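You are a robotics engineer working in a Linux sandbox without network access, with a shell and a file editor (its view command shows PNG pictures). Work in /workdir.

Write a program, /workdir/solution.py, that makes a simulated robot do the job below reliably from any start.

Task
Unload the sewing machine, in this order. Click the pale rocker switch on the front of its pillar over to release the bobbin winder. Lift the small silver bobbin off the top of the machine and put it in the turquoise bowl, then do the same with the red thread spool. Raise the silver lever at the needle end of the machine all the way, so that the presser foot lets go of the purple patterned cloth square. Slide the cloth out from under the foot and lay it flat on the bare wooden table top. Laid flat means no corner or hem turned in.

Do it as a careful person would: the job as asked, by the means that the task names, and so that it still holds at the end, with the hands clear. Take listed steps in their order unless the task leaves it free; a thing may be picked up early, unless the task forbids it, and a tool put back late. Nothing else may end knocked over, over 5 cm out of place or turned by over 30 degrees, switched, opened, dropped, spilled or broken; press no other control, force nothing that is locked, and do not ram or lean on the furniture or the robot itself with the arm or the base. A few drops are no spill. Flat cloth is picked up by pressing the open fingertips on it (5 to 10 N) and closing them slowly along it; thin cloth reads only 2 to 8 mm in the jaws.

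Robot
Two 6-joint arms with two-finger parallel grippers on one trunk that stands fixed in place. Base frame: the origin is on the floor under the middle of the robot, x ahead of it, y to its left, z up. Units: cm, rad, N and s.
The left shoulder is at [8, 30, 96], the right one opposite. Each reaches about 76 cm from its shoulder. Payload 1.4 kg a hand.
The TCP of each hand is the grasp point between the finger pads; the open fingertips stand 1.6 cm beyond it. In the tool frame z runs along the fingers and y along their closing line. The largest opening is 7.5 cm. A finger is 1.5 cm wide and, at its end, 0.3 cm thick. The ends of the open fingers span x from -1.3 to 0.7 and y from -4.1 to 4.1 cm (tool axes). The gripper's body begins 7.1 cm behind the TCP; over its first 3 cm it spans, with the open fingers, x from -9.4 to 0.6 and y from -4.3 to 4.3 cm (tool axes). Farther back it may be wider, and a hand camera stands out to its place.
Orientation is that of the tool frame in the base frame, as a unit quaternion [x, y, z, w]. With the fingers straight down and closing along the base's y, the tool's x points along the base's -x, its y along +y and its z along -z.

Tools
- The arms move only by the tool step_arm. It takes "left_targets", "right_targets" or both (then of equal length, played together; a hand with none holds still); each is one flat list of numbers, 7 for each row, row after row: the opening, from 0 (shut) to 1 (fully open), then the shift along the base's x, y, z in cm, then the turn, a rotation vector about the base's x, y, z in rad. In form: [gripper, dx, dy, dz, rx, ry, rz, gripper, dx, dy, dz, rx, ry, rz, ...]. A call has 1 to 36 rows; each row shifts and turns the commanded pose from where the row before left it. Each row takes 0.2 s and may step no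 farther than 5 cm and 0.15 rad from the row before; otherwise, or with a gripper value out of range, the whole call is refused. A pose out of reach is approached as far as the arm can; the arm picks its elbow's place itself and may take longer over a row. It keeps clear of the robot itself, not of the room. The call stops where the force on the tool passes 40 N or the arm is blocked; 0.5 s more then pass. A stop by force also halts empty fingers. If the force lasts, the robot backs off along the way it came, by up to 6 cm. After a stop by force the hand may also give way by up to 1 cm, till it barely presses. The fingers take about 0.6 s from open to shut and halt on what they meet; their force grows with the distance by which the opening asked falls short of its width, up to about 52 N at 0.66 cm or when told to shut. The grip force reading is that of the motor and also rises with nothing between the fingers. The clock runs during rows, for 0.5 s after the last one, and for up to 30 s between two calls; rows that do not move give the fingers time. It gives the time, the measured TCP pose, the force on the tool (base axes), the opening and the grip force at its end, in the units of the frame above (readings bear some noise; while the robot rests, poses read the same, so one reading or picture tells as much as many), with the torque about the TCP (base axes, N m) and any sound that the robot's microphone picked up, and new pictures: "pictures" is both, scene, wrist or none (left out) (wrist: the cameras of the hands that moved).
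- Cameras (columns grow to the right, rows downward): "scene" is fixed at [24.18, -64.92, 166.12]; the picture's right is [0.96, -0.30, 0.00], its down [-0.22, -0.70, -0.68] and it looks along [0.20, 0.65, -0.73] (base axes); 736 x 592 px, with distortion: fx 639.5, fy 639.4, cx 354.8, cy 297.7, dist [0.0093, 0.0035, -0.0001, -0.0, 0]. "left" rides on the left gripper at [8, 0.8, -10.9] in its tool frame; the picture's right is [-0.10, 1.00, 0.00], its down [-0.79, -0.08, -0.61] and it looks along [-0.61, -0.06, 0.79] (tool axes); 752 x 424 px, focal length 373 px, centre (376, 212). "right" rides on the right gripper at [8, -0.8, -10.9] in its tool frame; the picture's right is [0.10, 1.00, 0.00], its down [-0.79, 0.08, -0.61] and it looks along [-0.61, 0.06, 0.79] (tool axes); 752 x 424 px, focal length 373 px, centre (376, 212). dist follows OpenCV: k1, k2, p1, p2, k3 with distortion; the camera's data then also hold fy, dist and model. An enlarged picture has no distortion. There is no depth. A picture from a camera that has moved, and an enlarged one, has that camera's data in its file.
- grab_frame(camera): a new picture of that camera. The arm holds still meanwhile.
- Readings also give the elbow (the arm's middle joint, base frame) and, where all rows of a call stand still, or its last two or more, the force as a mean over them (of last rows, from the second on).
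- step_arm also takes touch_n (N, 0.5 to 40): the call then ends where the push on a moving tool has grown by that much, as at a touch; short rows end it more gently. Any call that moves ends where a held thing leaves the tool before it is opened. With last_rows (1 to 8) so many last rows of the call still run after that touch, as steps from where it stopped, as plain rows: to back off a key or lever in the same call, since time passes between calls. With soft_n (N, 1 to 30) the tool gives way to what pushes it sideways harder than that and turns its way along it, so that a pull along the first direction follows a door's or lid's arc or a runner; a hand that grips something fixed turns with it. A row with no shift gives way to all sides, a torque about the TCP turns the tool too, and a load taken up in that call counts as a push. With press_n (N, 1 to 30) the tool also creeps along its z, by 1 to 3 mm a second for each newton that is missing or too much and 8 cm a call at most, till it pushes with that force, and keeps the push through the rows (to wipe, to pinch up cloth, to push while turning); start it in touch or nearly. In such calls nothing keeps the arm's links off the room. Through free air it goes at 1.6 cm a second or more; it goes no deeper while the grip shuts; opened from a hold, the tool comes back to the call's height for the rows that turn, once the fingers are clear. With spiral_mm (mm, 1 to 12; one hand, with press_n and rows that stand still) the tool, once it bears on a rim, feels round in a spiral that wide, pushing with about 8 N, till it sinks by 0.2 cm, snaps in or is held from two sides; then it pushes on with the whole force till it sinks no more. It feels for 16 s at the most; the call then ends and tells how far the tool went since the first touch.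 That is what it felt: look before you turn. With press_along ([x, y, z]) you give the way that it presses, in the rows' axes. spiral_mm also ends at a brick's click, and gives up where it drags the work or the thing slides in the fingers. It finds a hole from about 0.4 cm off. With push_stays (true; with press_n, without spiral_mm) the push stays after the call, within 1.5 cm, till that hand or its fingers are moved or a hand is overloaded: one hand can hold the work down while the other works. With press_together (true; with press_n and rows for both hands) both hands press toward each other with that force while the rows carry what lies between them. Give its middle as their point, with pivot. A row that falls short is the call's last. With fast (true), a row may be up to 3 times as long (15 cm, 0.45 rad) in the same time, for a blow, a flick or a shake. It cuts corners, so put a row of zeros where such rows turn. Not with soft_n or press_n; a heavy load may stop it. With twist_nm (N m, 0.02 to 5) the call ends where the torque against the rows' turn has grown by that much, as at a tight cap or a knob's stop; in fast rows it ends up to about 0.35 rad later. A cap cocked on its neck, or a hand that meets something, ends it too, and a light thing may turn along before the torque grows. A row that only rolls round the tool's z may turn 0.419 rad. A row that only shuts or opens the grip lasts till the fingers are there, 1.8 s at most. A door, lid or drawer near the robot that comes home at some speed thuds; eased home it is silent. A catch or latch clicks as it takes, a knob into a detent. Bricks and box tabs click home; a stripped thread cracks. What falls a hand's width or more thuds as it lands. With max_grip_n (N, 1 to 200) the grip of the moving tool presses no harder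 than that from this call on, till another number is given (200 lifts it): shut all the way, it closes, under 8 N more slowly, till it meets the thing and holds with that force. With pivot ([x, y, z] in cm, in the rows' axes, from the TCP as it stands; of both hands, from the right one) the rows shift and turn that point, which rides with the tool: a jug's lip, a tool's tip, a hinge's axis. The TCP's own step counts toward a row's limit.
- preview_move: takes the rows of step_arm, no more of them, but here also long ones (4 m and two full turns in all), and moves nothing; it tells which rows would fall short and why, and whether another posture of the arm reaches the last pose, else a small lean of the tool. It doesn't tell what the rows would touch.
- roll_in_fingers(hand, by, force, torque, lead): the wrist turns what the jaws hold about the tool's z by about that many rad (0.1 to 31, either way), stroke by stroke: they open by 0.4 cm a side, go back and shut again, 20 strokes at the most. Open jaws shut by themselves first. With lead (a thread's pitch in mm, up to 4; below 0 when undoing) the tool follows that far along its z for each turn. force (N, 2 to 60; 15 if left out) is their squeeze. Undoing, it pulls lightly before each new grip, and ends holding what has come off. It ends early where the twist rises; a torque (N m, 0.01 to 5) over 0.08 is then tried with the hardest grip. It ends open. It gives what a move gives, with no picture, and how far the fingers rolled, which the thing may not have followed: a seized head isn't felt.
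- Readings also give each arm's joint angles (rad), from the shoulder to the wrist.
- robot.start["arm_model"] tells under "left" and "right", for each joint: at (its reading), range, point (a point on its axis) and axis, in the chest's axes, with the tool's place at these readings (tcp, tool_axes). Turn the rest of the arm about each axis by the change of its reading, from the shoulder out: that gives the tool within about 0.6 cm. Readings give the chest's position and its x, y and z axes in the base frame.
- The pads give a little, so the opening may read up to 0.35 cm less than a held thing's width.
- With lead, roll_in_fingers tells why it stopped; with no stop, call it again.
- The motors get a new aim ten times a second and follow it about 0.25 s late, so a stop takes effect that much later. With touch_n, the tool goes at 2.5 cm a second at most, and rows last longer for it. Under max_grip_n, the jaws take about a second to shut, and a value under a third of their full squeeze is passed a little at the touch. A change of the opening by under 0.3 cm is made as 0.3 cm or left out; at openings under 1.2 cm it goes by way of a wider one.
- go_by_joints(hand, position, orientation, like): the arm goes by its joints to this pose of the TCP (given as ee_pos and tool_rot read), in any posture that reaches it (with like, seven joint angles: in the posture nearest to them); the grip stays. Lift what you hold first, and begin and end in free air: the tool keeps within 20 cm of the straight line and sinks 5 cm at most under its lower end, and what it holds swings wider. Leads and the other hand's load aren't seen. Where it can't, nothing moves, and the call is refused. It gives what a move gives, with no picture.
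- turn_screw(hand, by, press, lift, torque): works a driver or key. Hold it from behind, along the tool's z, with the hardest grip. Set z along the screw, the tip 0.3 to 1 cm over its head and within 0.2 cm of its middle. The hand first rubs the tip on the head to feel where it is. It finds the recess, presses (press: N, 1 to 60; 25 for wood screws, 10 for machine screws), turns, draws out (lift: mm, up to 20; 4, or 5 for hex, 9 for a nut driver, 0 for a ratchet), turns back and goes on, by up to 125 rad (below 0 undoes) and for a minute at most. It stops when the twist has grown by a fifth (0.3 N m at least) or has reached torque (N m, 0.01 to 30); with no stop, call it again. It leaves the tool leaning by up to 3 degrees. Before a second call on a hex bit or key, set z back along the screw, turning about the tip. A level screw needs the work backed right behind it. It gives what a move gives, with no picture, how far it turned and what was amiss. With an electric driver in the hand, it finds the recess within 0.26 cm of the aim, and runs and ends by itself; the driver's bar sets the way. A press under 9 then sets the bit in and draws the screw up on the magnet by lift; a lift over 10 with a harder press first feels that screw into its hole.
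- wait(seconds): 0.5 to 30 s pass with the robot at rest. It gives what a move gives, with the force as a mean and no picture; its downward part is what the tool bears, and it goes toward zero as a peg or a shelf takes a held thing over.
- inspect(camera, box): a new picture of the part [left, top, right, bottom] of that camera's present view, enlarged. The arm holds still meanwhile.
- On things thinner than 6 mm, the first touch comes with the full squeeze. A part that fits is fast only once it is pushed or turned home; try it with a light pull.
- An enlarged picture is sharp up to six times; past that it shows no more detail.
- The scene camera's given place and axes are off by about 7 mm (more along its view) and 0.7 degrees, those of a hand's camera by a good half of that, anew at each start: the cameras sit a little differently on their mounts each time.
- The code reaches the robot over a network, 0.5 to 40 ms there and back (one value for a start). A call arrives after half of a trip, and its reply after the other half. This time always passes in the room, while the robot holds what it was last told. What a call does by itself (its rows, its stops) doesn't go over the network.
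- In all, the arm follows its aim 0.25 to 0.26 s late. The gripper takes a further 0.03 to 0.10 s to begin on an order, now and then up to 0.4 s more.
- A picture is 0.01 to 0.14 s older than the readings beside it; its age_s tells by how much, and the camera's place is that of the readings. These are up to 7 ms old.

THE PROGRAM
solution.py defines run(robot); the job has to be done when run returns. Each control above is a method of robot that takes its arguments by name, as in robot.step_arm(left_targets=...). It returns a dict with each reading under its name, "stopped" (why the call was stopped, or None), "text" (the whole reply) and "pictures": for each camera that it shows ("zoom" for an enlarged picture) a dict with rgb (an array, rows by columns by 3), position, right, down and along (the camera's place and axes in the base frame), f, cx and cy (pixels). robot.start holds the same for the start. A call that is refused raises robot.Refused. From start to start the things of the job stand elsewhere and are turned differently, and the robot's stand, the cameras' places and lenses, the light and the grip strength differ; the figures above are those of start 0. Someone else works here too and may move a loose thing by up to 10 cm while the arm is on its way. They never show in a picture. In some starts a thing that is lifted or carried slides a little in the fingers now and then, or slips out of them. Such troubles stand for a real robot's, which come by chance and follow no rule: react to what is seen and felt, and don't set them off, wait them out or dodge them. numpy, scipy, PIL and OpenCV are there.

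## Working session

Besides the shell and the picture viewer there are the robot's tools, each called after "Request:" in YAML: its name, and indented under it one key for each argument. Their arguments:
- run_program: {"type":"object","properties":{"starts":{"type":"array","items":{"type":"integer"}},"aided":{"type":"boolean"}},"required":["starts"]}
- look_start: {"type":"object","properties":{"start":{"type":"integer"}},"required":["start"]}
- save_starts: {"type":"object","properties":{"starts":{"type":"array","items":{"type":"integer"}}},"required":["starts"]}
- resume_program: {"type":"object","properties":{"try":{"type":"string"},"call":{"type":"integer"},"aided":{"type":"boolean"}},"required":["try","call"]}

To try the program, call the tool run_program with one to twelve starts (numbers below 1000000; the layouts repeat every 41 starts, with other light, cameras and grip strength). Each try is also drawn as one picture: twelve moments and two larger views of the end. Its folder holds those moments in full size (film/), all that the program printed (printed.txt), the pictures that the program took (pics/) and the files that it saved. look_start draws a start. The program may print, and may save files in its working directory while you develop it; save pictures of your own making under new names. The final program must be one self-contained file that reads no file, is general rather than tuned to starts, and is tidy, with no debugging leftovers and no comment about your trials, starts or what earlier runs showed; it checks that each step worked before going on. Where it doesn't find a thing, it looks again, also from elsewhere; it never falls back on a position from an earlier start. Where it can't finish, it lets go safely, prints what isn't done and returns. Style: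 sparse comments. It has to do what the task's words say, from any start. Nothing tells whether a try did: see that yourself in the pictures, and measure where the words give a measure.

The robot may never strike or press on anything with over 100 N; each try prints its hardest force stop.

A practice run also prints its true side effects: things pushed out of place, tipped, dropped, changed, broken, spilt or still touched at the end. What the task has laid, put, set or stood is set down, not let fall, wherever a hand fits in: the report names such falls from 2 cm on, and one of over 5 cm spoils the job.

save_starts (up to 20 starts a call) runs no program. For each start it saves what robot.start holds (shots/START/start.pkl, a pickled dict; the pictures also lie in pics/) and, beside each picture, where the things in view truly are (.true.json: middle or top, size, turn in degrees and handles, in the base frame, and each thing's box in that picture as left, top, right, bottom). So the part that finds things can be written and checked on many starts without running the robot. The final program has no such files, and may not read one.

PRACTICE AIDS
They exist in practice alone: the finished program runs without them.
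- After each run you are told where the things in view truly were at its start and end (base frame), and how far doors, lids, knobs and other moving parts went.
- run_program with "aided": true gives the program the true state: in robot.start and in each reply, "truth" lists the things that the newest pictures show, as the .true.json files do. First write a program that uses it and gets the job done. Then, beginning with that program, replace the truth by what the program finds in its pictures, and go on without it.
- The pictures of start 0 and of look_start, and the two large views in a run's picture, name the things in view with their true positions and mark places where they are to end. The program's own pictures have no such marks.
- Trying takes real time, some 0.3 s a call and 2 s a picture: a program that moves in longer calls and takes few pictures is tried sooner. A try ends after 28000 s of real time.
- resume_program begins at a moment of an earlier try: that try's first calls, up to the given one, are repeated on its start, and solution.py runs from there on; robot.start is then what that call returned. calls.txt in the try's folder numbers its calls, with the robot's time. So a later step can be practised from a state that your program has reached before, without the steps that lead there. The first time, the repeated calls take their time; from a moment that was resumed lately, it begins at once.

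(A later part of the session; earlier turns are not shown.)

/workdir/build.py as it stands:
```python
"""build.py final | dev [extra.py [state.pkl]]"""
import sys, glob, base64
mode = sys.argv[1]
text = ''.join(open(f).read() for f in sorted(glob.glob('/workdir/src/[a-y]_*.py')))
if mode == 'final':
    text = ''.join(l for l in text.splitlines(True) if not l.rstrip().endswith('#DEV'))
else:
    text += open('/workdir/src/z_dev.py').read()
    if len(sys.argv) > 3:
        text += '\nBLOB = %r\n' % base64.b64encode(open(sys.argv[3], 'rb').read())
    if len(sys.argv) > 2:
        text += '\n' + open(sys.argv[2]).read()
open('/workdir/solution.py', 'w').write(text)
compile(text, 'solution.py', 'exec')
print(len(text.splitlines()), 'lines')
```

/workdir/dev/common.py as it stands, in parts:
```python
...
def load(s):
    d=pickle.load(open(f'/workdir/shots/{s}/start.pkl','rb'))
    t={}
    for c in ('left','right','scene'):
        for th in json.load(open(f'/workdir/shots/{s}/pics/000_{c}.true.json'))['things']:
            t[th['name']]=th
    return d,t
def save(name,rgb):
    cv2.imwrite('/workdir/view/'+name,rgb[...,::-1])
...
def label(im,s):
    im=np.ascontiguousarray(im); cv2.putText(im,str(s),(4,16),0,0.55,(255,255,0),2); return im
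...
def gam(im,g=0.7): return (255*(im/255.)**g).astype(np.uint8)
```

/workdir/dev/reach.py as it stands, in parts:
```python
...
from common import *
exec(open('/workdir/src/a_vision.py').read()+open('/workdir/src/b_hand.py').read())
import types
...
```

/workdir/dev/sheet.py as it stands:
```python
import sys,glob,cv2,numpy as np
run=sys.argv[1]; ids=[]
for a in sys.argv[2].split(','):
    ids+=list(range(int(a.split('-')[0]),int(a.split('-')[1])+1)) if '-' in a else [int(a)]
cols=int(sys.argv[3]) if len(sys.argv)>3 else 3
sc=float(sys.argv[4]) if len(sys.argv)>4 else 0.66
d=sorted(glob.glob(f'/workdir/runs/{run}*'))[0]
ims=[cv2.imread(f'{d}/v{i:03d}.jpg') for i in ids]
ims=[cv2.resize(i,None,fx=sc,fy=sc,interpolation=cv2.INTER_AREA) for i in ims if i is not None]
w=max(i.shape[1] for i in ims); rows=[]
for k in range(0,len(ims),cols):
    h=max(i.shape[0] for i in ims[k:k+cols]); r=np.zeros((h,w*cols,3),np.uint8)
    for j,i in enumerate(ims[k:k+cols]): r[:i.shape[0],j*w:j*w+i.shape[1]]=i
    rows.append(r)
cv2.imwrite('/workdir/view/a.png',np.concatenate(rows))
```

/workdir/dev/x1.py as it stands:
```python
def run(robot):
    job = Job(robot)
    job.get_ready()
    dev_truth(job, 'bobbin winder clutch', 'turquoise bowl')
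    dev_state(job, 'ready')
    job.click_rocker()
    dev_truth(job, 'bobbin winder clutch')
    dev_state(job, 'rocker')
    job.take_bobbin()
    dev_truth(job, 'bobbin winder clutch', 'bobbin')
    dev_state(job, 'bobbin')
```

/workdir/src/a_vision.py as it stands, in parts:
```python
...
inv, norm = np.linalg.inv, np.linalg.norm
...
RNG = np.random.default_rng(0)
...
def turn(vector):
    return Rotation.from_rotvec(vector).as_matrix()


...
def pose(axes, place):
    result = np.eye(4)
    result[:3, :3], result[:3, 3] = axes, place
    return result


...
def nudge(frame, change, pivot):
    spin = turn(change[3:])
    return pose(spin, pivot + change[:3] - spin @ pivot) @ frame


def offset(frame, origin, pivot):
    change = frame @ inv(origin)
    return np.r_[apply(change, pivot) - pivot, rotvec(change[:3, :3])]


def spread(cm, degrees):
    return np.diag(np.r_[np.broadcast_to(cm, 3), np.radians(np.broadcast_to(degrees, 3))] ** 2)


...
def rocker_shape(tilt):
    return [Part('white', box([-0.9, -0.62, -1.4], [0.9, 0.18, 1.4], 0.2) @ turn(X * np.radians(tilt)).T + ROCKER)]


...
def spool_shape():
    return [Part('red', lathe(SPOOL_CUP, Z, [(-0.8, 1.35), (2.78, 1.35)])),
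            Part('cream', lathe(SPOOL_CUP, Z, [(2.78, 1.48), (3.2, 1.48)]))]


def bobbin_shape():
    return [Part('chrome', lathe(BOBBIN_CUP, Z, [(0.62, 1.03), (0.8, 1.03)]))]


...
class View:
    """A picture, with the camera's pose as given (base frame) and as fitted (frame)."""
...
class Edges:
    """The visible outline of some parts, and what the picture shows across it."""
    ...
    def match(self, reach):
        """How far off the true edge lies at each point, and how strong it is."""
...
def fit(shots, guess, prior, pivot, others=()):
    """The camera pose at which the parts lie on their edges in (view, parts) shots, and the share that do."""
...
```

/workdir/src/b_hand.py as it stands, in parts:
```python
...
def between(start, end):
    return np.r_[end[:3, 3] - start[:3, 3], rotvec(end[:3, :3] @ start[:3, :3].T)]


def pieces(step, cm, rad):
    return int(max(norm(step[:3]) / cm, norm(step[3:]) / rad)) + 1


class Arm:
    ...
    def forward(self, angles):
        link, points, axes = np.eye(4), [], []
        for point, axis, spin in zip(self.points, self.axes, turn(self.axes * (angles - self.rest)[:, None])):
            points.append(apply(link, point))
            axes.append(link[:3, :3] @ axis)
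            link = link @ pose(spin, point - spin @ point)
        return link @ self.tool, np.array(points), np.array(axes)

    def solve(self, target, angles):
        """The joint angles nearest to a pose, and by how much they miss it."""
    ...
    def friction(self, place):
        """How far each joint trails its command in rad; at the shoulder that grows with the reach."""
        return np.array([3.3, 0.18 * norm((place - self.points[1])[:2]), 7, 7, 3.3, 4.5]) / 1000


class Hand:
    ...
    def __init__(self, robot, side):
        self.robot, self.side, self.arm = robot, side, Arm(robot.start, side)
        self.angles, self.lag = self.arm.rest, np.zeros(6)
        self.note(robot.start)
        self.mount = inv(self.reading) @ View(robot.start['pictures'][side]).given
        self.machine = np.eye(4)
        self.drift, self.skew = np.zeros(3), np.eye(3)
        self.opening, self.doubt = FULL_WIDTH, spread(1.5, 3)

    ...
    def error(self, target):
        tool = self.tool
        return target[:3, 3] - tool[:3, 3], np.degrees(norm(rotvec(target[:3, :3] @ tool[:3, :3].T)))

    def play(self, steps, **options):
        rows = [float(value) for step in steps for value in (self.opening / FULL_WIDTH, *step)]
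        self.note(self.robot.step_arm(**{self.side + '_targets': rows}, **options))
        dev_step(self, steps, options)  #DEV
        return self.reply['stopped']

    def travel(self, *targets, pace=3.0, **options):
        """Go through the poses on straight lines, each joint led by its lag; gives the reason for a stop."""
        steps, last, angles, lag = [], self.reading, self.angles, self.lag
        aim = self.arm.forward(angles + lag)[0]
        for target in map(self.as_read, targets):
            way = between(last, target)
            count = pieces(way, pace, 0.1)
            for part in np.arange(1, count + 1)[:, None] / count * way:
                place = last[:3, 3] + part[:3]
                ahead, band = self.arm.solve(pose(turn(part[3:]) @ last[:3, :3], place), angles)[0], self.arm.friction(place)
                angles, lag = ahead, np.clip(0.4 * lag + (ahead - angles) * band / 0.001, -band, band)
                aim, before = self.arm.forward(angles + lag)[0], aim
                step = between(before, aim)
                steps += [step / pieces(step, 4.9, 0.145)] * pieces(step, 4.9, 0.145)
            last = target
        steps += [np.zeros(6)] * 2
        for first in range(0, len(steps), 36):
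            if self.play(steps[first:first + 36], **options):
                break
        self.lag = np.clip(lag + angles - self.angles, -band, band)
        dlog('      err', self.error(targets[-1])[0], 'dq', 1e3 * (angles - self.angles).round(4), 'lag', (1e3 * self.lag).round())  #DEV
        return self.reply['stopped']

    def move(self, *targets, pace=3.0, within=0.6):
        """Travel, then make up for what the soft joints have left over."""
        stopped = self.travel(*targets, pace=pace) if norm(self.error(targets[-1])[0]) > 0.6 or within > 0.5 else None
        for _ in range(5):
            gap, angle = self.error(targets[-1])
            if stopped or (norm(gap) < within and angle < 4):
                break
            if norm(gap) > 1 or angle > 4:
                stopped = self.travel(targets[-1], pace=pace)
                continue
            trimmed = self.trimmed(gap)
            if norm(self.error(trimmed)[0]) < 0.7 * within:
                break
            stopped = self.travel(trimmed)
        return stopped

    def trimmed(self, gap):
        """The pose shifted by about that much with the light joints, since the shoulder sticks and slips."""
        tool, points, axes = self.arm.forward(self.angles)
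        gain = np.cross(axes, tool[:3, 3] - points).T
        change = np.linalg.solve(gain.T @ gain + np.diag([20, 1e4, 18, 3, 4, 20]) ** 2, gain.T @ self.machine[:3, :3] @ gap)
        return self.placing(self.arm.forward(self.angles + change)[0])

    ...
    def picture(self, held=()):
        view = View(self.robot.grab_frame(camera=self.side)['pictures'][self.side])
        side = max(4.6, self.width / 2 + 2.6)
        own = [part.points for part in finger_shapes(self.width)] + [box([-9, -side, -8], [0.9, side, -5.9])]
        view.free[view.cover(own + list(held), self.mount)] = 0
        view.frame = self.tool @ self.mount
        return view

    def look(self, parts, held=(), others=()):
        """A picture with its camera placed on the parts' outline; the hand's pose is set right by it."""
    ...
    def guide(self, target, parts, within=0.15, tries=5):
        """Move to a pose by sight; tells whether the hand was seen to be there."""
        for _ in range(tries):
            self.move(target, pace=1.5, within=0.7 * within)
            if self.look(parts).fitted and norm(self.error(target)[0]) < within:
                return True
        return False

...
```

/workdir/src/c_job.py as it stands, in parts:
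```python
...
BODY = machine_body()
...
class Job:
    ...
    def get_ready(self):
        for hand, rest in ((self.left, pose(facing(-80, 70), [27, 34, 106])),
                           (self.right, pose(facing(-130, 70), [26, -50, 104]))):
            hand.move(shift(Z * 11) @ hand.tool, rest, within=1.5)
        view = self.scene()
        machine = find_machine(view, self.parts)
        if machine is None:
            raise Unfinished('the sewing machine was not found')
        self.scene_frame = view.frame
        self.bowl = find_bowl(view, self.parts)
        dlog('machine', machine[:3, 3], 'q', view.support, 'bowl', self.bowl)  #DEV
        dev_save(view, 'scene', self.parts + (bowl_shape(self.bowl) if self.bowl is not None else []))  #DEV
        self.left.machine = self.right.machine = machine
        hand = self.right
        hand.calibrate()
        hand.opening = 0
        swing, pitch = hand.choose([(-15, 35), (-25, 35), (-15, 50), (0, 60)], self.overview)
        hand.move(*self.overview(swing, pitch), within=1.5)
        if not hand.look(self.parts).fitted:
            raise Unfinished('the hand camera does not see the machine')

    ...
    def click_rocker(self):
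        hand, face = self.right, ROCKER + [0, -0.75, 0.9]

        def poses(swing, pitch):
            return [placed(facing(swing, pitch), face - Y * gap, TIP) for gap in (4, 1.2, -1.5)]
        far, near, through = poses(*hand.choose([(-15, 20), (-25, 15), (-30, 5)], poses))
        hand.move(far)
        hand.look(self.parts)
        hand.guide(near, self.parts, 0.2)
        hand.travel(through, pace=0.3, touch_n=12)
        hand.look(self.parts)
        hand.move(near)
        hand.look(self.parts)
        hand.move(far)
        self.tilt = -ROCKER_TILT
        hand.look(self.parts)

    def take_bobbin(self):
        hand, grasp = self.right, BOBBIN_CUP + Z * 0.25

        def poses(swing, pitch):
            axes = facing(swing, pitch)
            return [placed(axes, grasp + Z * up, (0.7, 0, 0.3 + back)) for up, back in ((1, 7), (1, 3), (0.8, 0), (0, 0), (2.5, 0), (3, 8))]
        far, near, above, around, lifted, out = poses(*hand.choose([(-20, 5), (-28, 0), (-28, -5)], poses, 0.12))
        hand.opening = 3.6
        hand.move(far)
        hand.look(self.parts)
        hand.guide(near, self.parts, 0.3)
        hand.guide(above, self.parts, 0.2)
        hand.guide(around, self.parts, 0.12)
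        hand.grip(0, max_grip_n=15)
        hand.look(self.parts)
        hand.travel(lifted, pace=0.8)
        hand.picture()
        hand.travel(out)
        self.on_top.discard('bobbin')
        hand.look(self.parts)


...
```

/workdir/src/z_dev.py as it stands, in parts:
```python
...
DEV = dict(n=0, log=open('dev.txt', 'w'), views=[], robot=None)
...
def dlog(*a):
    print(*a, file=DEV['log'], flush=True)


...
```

```bash
cd /workdir; python3 - <<'EOF'
p='src/b_hand.py'; s=open(p).read()
a=s.index("    def travel("); b=s.index("    def trimmed(")
s=s[:a]+'''    def travel(self, *targets, pace=3.0, **options):
        """Go through the poses on straight lines, each joint led by its lag; gives the reason for a stop."""
        steps, last, angles, lag = [], self.reading, self.angles, self.lag
        aim = self.arm.forward(angles + lag)[0]
        for target in map(self.as_read, targets):
            way = between(last, target)
            count = pieces(way, pace, 0.1)
            for part in np.arange(1, count + 1)[:, None] / count * way:
                place = last[:3, 3] + part[:3]
                band = self.stickiness * self.arm.friction(place)
                ahead = self.arm.solve(pose(turn(part[3:]) @ last[:3, :3], place), angles)[0]
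                angles, lag = ahead, np.clip(0.4 * lag + (ahead - angles) * band / 0.001, -band, band)
                aim, before = self.arm.forward(angles + lag)[0], aim
                step = between(before, aim)
                steps += [step / pieces(step, 4.9, 0.145)] * pieces(step, 4.9, 0.145)
            last = target
        steps += [np.zeros(6)] * 2
        for first in range(0, len(steps), 36):
            if self.play(steps[first:first + 36], **options):
                break
        short = angles - self.angles
        if not options and not self.reply['stopped']:
            lesson = np.clip(short / band, -1, 1) * (lag - self.slid) / band * (np.abs(lag) > 0.9 * band)
            self.stickiness = np.clip(self.stickiness * (1 + [0.04, 0.12, 0.04, 0, 0, 0] * lesson), 0.6, 2.2)
        self.slid = np.where(np.abs(lag) > 0.9 * band, lag, self.slid)
        self.lag = np.clip(lag + short, -band, band)
        dlog('      err', self.error(targets[-1])[0], 'dq', 1e3 * short.round(4), 'lag', (1e3 * self.lag).round(), self.stickiness[:3])  #DEV
        return self.reply['stopped']

    def next_aim(self, goal, within):
        """Where to go to get nearer to the goal, or None if the hand is near enough."""
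        gap, angle = self.error(goal)
        trimmed = self.trimmed(gap)
        if angle > 4 or norm(gap) > max(1.4, within) or norm(between(trimmed, goal)[:3]) > max(0.35, within):
            return goal
        return trimmed if norm(self.error(trimmed)[0]) > within else None

    def move(self, *targets, pace=3.0, within=0.6):
        """Travel, then make up for what the soft joints have left over."""
        stopped = self.travel(*targets, pace=pace) if len(targets) > 1 else None
        for _ in range(6):
            aim = self.next_aim(targets[-1], within)
            if stopped or aim is None:
                break
            stopped = self.travel(aim, pace=pace)
        return stopped

'''+s[b:]
s=s.replace("self.angles, self.lag = self.arm.rest, np.zeros(6)","self.lag, self.slid, self.stickiness = np.zeros(6), np.zeros(6), np.ones(6)")
s=s.replace("if self.look(parts).fitted and norm(self.error(target)[0]) < within:","if self.look(parts).fitted and self.next_aim(target, within) is None:")
open(p,'w').write(s)
p='src/c_job.py'; s=open(p).read()
s=s.replace("ROCKER + [0, -0.75, 0.9]","ROCKER + [0, -0.75, 1.0]").replace("hand.guide(near, self.parts, 0.2)\n        hand.travel","hand.guide(near, self.parts, 0.25)\n        hand.travel")
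s=s.replace("hand.guide(above, self.parts, 0.2)\n        hand.guide(around, self.parts, 0.12)","hand.guide(above, self.parts, 0.25)\n        hand.guide(around, self.parts, 0.15)")
s=s.replace("hand.picture()\n","hand.look(self.parts)\n")
open(p,'w').write(s)
EOF
sed -i 's/dlog(\x27   TEXT\x27, r\[\x27stopped\x27\])/dlog(\x27   TEXT\x27, [l for l in r[\x27text\x27].splitlines() if not l.startswith((\x27left\x27, \x27right_\x27, \x27chest\x27, \x27time\x27, \x27right joints\x27))], [k for k in r if not k.startswith((\x27left\x27, \x27right\x27))])/' src/z_dev.py
python3 build.py dev dev/x1.py
```

```text
839 lines
```

Request:
run_program:
  starts: [0]
  aided: true

```text
start 0: the program ran to its end; ended at 53 s after 55 calls; force stops 0; side effects: none; picture: runs/013_start0/film.png
truly, at the start (base frame, cm): bobbin winder clutch middle [69.9, -15.0, 95.0], turned to 16.0 degrees (shut 0.0, open 16.0); bobbin middle [73.9, -13.1, 101.2], turned -135.0 degrees; turquoise bowl middle [60.3, -26.8, 78.5], turned -53.0 degrees; red thread spool middle [68.6, -7.8, 102.4], turned -135.0 degrees; presser foot lever middle [53.4, 9.1, 90.3], turned to 50.0 degrees (shut 0.0, open 50.0); unsewn pot holder middle [55.2, 3.2, 81.8], its own corners [[45.9, 3.6, 81.9], [54.7, -5.6, 81.8], [64.3, 2.8, 81.8], [55.5, 12.0, 81.8]], 100% lying open; mending table top [40.3, 21.9, 76.0], turned -45.0 degrees; iron heat dial middle [44.9, 35.7, 83.9], turned to 0.0 degrees (shut 0.0, open 270.0); iron middle [43.8, 36.8, 83.6], turned -45.0 degrees; presser foot middle [56.3, 5.4, 83.7], slid to 1.2 (shut 0.0, open 1.2); thread tension knob middle [52.8, 2.6, 94.5], turned to 0.0 degrees (shut 0.0, open 240.0); iron cord middle [32.4, 59.9, 80.9]; blue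 thread spool middle [70.7, -35.4, 78.2], turned -135.0 degrees; stitch length knob middle [69.4, -15.4, 89.0], turned to 0.0 degrees (shut 0.0, open 180.0); sewing machine middle [65.1, -4.2, 88.7], turned -45.0 degrees; iron plug middle [34.5, 67.0, 99.0], turned -45.0 degrees
truly, at the end (base frame, cm): bobbin winder clutch middle [69.9, -15.0, 95.0], turned to 16.0 degrees (shut 0.0, open 16.0); bobbin middle [73.9, -13.1, 101.2], turned -135.0 degrees; turquoise bowl middle [60.3, -26.8, 78.5], turned -53.0 degrees; red thread spool middle [68.6, -7.8, 102.4], turned -135.0 degrees; presser foot lever middle [53.4, 9.1, 90.3], turned to 50.0 degrees (shut 0.0, open 50.0); unsewn pot holder middle [55.2, 3.2, 81.8], its own corners [[45.9, 3.6, 81.9], [54.7, -5.6, 81.8], [64.3, 2.8, 81.8], [55.5, 12.0, 81.8]], 100% lying open; mending table top [40.3, 21.9, 76.0], turned -45.0 degrees; sewing machine flywheel middle [77.4, -16.6, 96.5], turned to 0.0 degrees (shut 0.0, open 360.0); stitch length knob middle [69.4, -15.4, 89.0], turned to 0.0 degrees (shut 0.0, open 180.0); sewing machine crank middle [82.0, -21.2, 91.2], turned to 0.0 degrees (shut 0.0, open 360.0); thread tension knob middle [52.8, 2.6, 94.5], turned to 0.0 degrees (shut 0.0, open 240.0); sewing machine middle [65.1, -4.2, 88.7], turned -45.0 degrees; iron heat dial middle [44.9, 35.7, 83.9], turned to 0.0 degrees (shut 0.0, open 270.0); iron middle [43.8, 36.8, 83.6], turned -45.0 degrees; presser foot middle [56.3, 5.4, 83.7], slid to 1.2 (shut 0.0, open 1.2); blue thread spool middle [70.7, -35.4, 78.2], turned -135.0 degrees
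truly, parts that move: bobbin winder clutch turns from 0 (shut) to 16 (open) degrees: 16 at the start, 12.9 to 16 on the way, 16 at the end; presser foot lever turns from 0 (shut) to 50 (open) degrees: 50 at the start, 50 to 50 on the way, 50 at the end; iron heat dial turns from 0 (shut) to 270 (open) degrees: 0 at the start, 0 to 0 on the way, 0 at the end; presser foot slides from 0 (shut) to 12 (open) mm: 12 at the start, 12 to 12 on the way, 12 at the end; thread tension knob turns from 0 (shut) to 240 (open) degrees: 0 at the start, 0 to 0 on the way, 0 at the end; stitch length knob turns from 0 (shut) to 180 (open) degrees: 0 at the start, 0 to 0 on the way, 0 at the end; sewing machine flywheel turns from 0 (shut) to 360 (open) degrees: -0 at the start, -0 to -0 on the way, 0 at the end; sewing machine crank turns from 0 (shut) to 360 (open) degrees: -0 at the start, -0 to -0 on the way, 0 at the end
```

```bash
cd /workdir; grep -av "  err " runs/013_start0/dev.txt | cut -c1-260 | tail -n +8
```

```text
  look v4 q 0.76 moved [0.06 1.03 0.89] drift [0.06 1.03 0.89] skew [ 1.57 -1.75 -1.7 ] at [  4.95 -16.2   23.81]
  TRUTH bobbin winder clutch [11.03 -4.24 19.  ] {'now': 16.0} 
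  TRUTH turquoise bowl [ 12.59 -19.37   2.5 ] {'tilt': 0} 
=== STATE ready time 14.0 2.8
t15.7 r 5 d [ 8.42 -0.12 -3.37] 14  -> [10.65 -9.94 20.59] pitch 20 w 0.0 g 35.9 F [-4.53 -4.1   0.7 ] 
  look v6 q 0.81 moved [-0.23 -0.11  0.03] drift [-0.17  0.91  0.92] skew [ 1.03 -1.82 -2.51] at [ 10.41 -10.06  20.62]
t17.1 r 4 d [ 2.01  2.2  -0.36] 1  -> [10.64 -6.96 20.81] pitch 19 w 0.0 g 35.7 F [-3.88 -4.87 -0.6 ] 
t18.2 r 3 d [-0.05 -0.52  0.28] 0  -> [10.86 -7.25 20.74] pitch 20 w 0.0 g 36.1 F [-2.41 -4.21  0.  ] 
t19.3 r 3 d [-0.3   0.37 -0.21] 1  -> [10.55 -7.23 20.65] pitch 21 w 0.0 g 35.9 F [-2.84 -3.65 -0.7 ] 
  look v7 q 0.82 moved [ 0.2  -0.06 -0.02] drift [0.03 0.85 0.9 ] skew [ 0.75 -1.57 -2.7 ] at [10.76 -7.29 20.63]
t22.2 r 11 d [ 1.97  2.08 -0.59] 1 {'touch_n': 12} -> [11.59 -5.69 19.25] pitch 23 w 0.0 g 36.2 F [-2.36 -7.46  0.8 ] 
  look v8 q 0.82 moved [ 0.28 -0.14 -0.04] drift [0.31 0.71 0.86] skew [ 0.97 -1.29 -2.73] at [11.86 -5.83 19.21]
t23.4 r 3 d [-2.12 -0.67  1.66] 4  -> [10.39 -6.81 20.37] pitch 20 w 0.0 g 36.0 F [ 4.74  4.32 -0.6 ] 
  look v9 q 0.78 moved [-0.09  0.07 -0.01] drift [0.22 0.77 0.85] skew [ 0.84 -1.3  -2.81] at [10.3  -6.74 20.36]
t24.9 r 4 d [-2.2  -2.51  0.34] 1  -> [10.05 -9.61 20.85] pitch 19 w 0.0 g 36.2 F [ 3.6   5.15 -0.3 ] 
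t26.0 r 3 d [ 0.02 -0.73 -0.81] 2  -> [ 10.36 -10.01  20.49] pitch 20 w 0.0 g 36.2 F [ 1.51  2.99 -0.3 ] 
  look v10 q 0.78 moved [-0.32  0.1   0.17] drift [-0.1   0.87  1.02] skew [ 0.42 -1.27 -3.09] at [10.04 -9.91 20.66]
  TRUTH bobbin winder clutch [11.03 -4.24 19.  ] {'now': 16.0} 
=== STATE rocker time 26.0 2.8
t27.6 r 5 d [2.25 2.63 8.19] 18  -> [10.06 -7.03 27.63] pitch 5 w 3.6 g 0.1 F [ 1.89  1.09 -1.8 ] 
  look v12 q 0.54 moved [ 0.06 -0.14  0.07] drift [-0.04  0.74  1.09] skew [ 0.2  -1.16 -2.51] at [10.12 -7.17 27.7 ]
t29.2 r 5 d [ 3.94  1.86 -2.16] 2  -> [11.48 -3.07 27.36] pitch 5 w 3.6 g 0.0 F [-1.98 -4.2   0.3 ] 
  look v13 q 0.50 moved [ 0.13 -0.32 -0.16] drift [0.09 0.42 0.93] skew [ 0.14 -1.45 -3.22] at [11.61 -3.39 27.2 ]
t30.5 r 3 d [-0.1   0.25  0.62] 1  -> [11.43 -3.22 27.34] pitch 4 w 3.6 g 0.1 F [-0.74 -2.35 -0.1 ] 
  look v14 q 0.51 moved [ 0.09 -0.29 -0.06] drift [0.18 0.13 0.88] skew [ 0.18 -0.72 -3.5 ] at [11.52 -3.51 27.29]
t31.7 r 3 d [-0.11  0.23  0.01] 1  -> [11.25 -3.3  27.3 ] pitch 5 w 3.6 g 0.0 F [-1.89 -1.23 -0.1 ] 
  look v15 q 0.53 moved [-0.09 -0.04 -0.02] drift [0.1  0.08 0.86] skew [ 0.3  -0.16 -3.67] at [11.16 -3.35 27.28]
t33.3 r 5 d [ 3.26  1.48 -1.03] 2  -> [12.52 -0.06 26.98] pitch 5 w 3.6 g 0.1 F [-3.92 -6.92 -0.9 ] 
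t34.4 r 3 d [-0.   -0.44  0.56] 0  -> [12.6  -0.13 26.98] pitch 5 w 3.6 g 0.1 F [-2.13 -4.06 -1.4 ] 
t35.5 r 3 d [-0.11 -0.02  0.06] 1  -> [12.55 -0.16 26.95] pitch 5 w 3.6 g 0.0 F [-0.85 -0.01 -0.5 ] 
t36.6 r 3 d [-0.08  0.07 -0.07] 0  -> [12.47 -0.16 26.85] pitch 5 w 3.6 g 0.1 F [-2.49 -3.58 -0.6 ] 
  look v16 q 0.41 moved [-0.33  0.36 -0.07] drift [-0.23  0.44  0.79] skew [ 0.79 -0.04 -4.02] at [12.14  0.2  26.78]
t37.8 r 3 d [ 0.2  -0.41  0.65] 1  -> [12.38  0.16 27.38] pitch 5 w 3.6 g 0.0 F [-2.69 -4.5  -1.6 ] 
t38.9 r 3 d [-0.19 -0.17 -0.77] 2  -> [12.41 -0.06 26.92] pitch 6 w 3.6 g 0.1 F [-0.44  1.27 -0.3 ] 
t40.0 r 3 d [-0.01 -0.08  0.14] 0  -> [12.37 -0.18 26.59] pitch 7 w 3.6 g 0.1 F [-1.53 -1.44 -1.5 ] 
t41.1 r 3 d [ 0.15 -0.02  0.57] 1  -> [12.52 -0.19 27.  ] pitch 7 w 3.6 g 0.1 F [-1.95 -2.15 -1.3 ] 
t42.2 r 3 d [-0.32  0.23 -0.73] 2  -> [12.29 -0.22 26.72] pitch 7 w 3.6 g 0.0 F [-1.1  -1.71 -0.3 ] 
  look v17 q 0.43 moved [ 0.08 -0.01 -0.05] drift [-0.15  0.43  0.74] skew [ 0.47  0.38 -4.23] at [12.37 -0.23 26.67]
t43.4 r 3 d [-0.22  0.1  -0.93] 2  -> [12.24 -0.26 26.25] pitch 9 w 3.6 g 0.0 F [ 2.02  1.8  -0.2 ] 
t44.5 r 3 d [ 0.11 -0.06  1.01] 5  -> [12.46 -0.43 25.49] pitch 6 w 3.6 g 0.0 F [ 3.55  3.66 -1.2 ] 
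t45.6 r 3 d [0.11 0.27 0.34] 1  -> [12.38 -0.26 25.73] pitch 5 w 3.6 g 0.0 F [-3.23 -5.78 -1.3 ] 
t46.7 r 3 d [ 0.17 -0.19 -0.09] 0  -> [12.47 -0.24 26.01] pitch 4 w 3.6 g 0.0 F [-0.95 -2.28 -1.6 ] 
  look v18 q 0.41 moved [-0.01 -0.13 -0.02] drift [-0.16  0.3   0.72] skew [ 1.23 -0.03 -3.24] at [12.46 -0.37 25.99]
t49.8 r 3 d [0. 0. 0.] 0 {'max_grip_n': 15} -> [12.53 -0.35 26.25] pitch 4 w 0.0 g 0.0 F [ 0.35 -0.07 -1.3 ] 
  look v19 q 0.40 moved [-0.03 -0.07 -0.04] drift [-0.19  0.23  0.68] skew [ 1.75  0.37 -3.35] at [12.5  -0.41 26.21]
t51.4 r 5 d [0.04 0.02 1.81] 2  -> [12.51 -0.23 27.71] pitch 6 w 0.0 g 0.0 F [-0.89 -1.78 -1.8 ] 
  look v20 q 0.43 moved [ 0.17 -0.03 -0.05] drift [-0.02  0.2   0.63] skew [ 1.19  0.38 -3.28] at [12.68 -0.26 27.66]
t53.0 r 5 d [-7.61 -3.12  1.72] 1  -> [ 9.56 -7.64 29.74] pitch 5 w 0.0 g 0.0 F [2.49 3.86 0.3 ] 
  look v21 q 0.50 moved [-0.3   0.13  0.45] drift [-0.32  0.33  1.08] skew [ 0.88  0.   -3.13] at [ 9.26 -7.51 30.19]
  TRUTH bobbin winder clutch [11.03 -4.24 19.  ] {'now': 16.0} 
  TRUTH bobbin [12.52 -0.07 25.2 ] {'tilt': 0} 
=== STATE bobbin time 53.0 2.8
```

```bash
cd /workdir; python3 dev/sheet.py 013 8,12,15,16,18,19 2 1.0
```

```text
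(no output)
```

View /workdir/view/a.png

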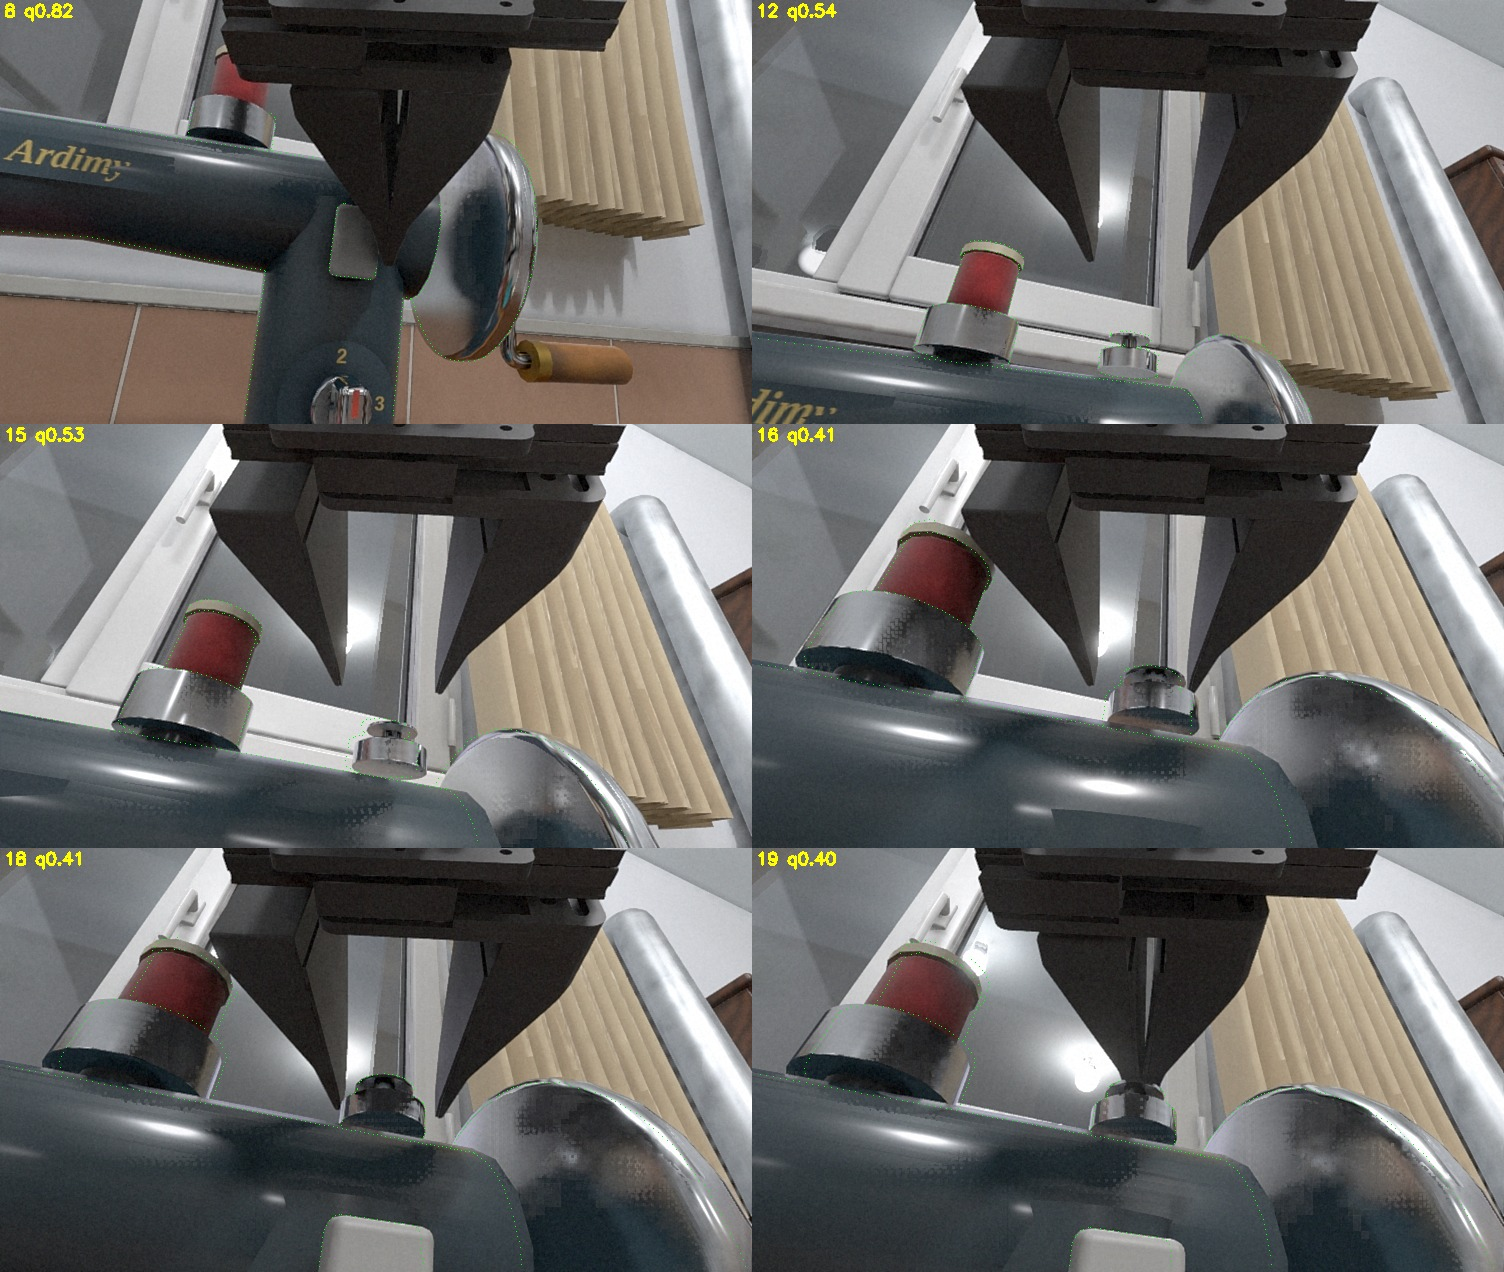

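```bash
cd /workdir; cat > dev/lib.py <<'EOF'
import sys,glob,time; sys.path.insert(0,'/workdir/dev')
from common import *
exec(''.join(l for f in sorted(glob.glob('/workdir/src/[a-y]_*.py')) for l in open(f) if not (l.rstrip().endswith('#DEV') and ('dlog' in l or 'dev_' in l))))
np.set_printoptions(precision=2,suppress=True,linewidth=200)
def rv(run,n):
    d=pickle.load(open(sorted(glob.glob(f'/workdir/runs/{run}*'))[0]+f'/v{n:03d}.pkl','rb'))
    g=d['given']; rgb=cv2.imdecode(d['png'],1)
    v=View(dict(rgb=rgb,f=d['f'],cx=d['centre'][0]+.5,cy=d['centre'][1]+.5,right=g[:3,0],down=g[:3,1],along=g[:3,2],position=g[:3,3]))
    v.frame=d['frame']; v.free=np.unpackbits(d['free'])[:v.free.size].reshape(v.free.shape); v.name=d['name']; return v
def draw(v,parts,frame=None,z=1,crop=None,name='',others=()):
    im=cv2.resize(gam(v.raw,0.75),None,fx=z,fy=z,interpolation=cv2.INTER_CUBIC)
    if len(parts):
        E=Edges(v,v.frame if frame is None else frame,parts,others,4)
        if len(E):
            m,s=E.match(3)
            for p,a,b in zip(E.pixels,m,s): cv2.circle(im,tuple(((p+.5)*z-.5).round().astype(int)),1,(0,255,0) if abs(a)<1.5 and b>0.3 else (255,0,255),-1)
    if v.size[0]==752: im=im[::-1,::-1]
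    if crop: im=im[int(crop[1]*z):int(crop[3]*z),int(crop[0]*z):int(crop[2]*z)]
    return label(im,name)
EOF
cat > dev/t5.py <<'EOF'
from lib import *
parts=BODY+rocker_shape(8)+spool_shape()+bobbin_shape()
ims=[]
for n in (12,15,18):
    v=rv('013',n); best=[]
    for k in range(12):
        g=nudge(v.frame,np.r_[RNG.normal(0,0.3,3),RNG.normal(0,0.02,3)],np.array([12.,0,26]))
        f,q=fit([(v,parts)],g,spread(0.5,1.8),np.array([12.,0,26])); best.append((q,f))
    best.sort(key=lambda x:-x[0])
    for q,f in best[::2]: o=offset(f,v.frame,np.array([12.,0,26])); print(n,'%.2f'%q,o[:3],np.degrees(o[3:]))
    ims.append(draw(v,parts,best[0][1],2,(0,80,752,424) if n==18 else (0,160,752,424),n))
save('a.png',np.concatenate(ims))
EOF
cd dev; python3 t5.py
```

```text
12 0.55 [-0.02  0.   -0.03] [-0.51  0.38 -0.44]
12 0.54 [0.01 0.   0.02] [ 0.29 -0.25  0.56]
12 0.54 [ 0.01  0.06 -0.02] [-0.7  -0.14  1.23]
12 0.53 [ 0.02 -0.12  0.  ] [-0.14 -0.39  0.16]
12 0.52 [ 0.01 -0.16 -0.08] [ 1.07  0.6  -0.19]
12 0.50 [-0.02  0.26  0.05] [1.17 0.33 0.77]
15 0.57 [-0.    0.   -0.01] [-0.63 -0.05  0.1 ]
15 0.56 [-0.09  0.18  0.06] [-1.51 -0.41  0.22]
15 0.54 [-0.08 -0.14 -0.03] [-0.03  0.15 -0.74]
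15 0.52 [-0.08 -0.02  0.01] [ 0.36 -0.05 -0.14]
15 0.51 [ 0.02  0.08 -0.01] [-1.28 -0.03  0.14]
15 0.50 [-0.09  0.15  0.15] [-0.55 -0.7  -0.41]
18 0.53 [0.16 0.06 0.05] [ 0.89  0.54 -0.33]
18 0.50 [0.15 0.24 0.24] [2.28 0.21 0.29]
18 0.48 [0.14 0.01 0.09] [ 1.34  0.45 -1.22]
18 0.45 [ 0.23 -0.16 -0.07] [ 0.06  0.03 -0.07]
18 0.43 [ 0.21 -0.06 -0.01] [ 0.41 -0.14  0.36]
18 0.40 [ 0.17 -0.01  0.15] [ 1.95  0.48 -1.28]
```

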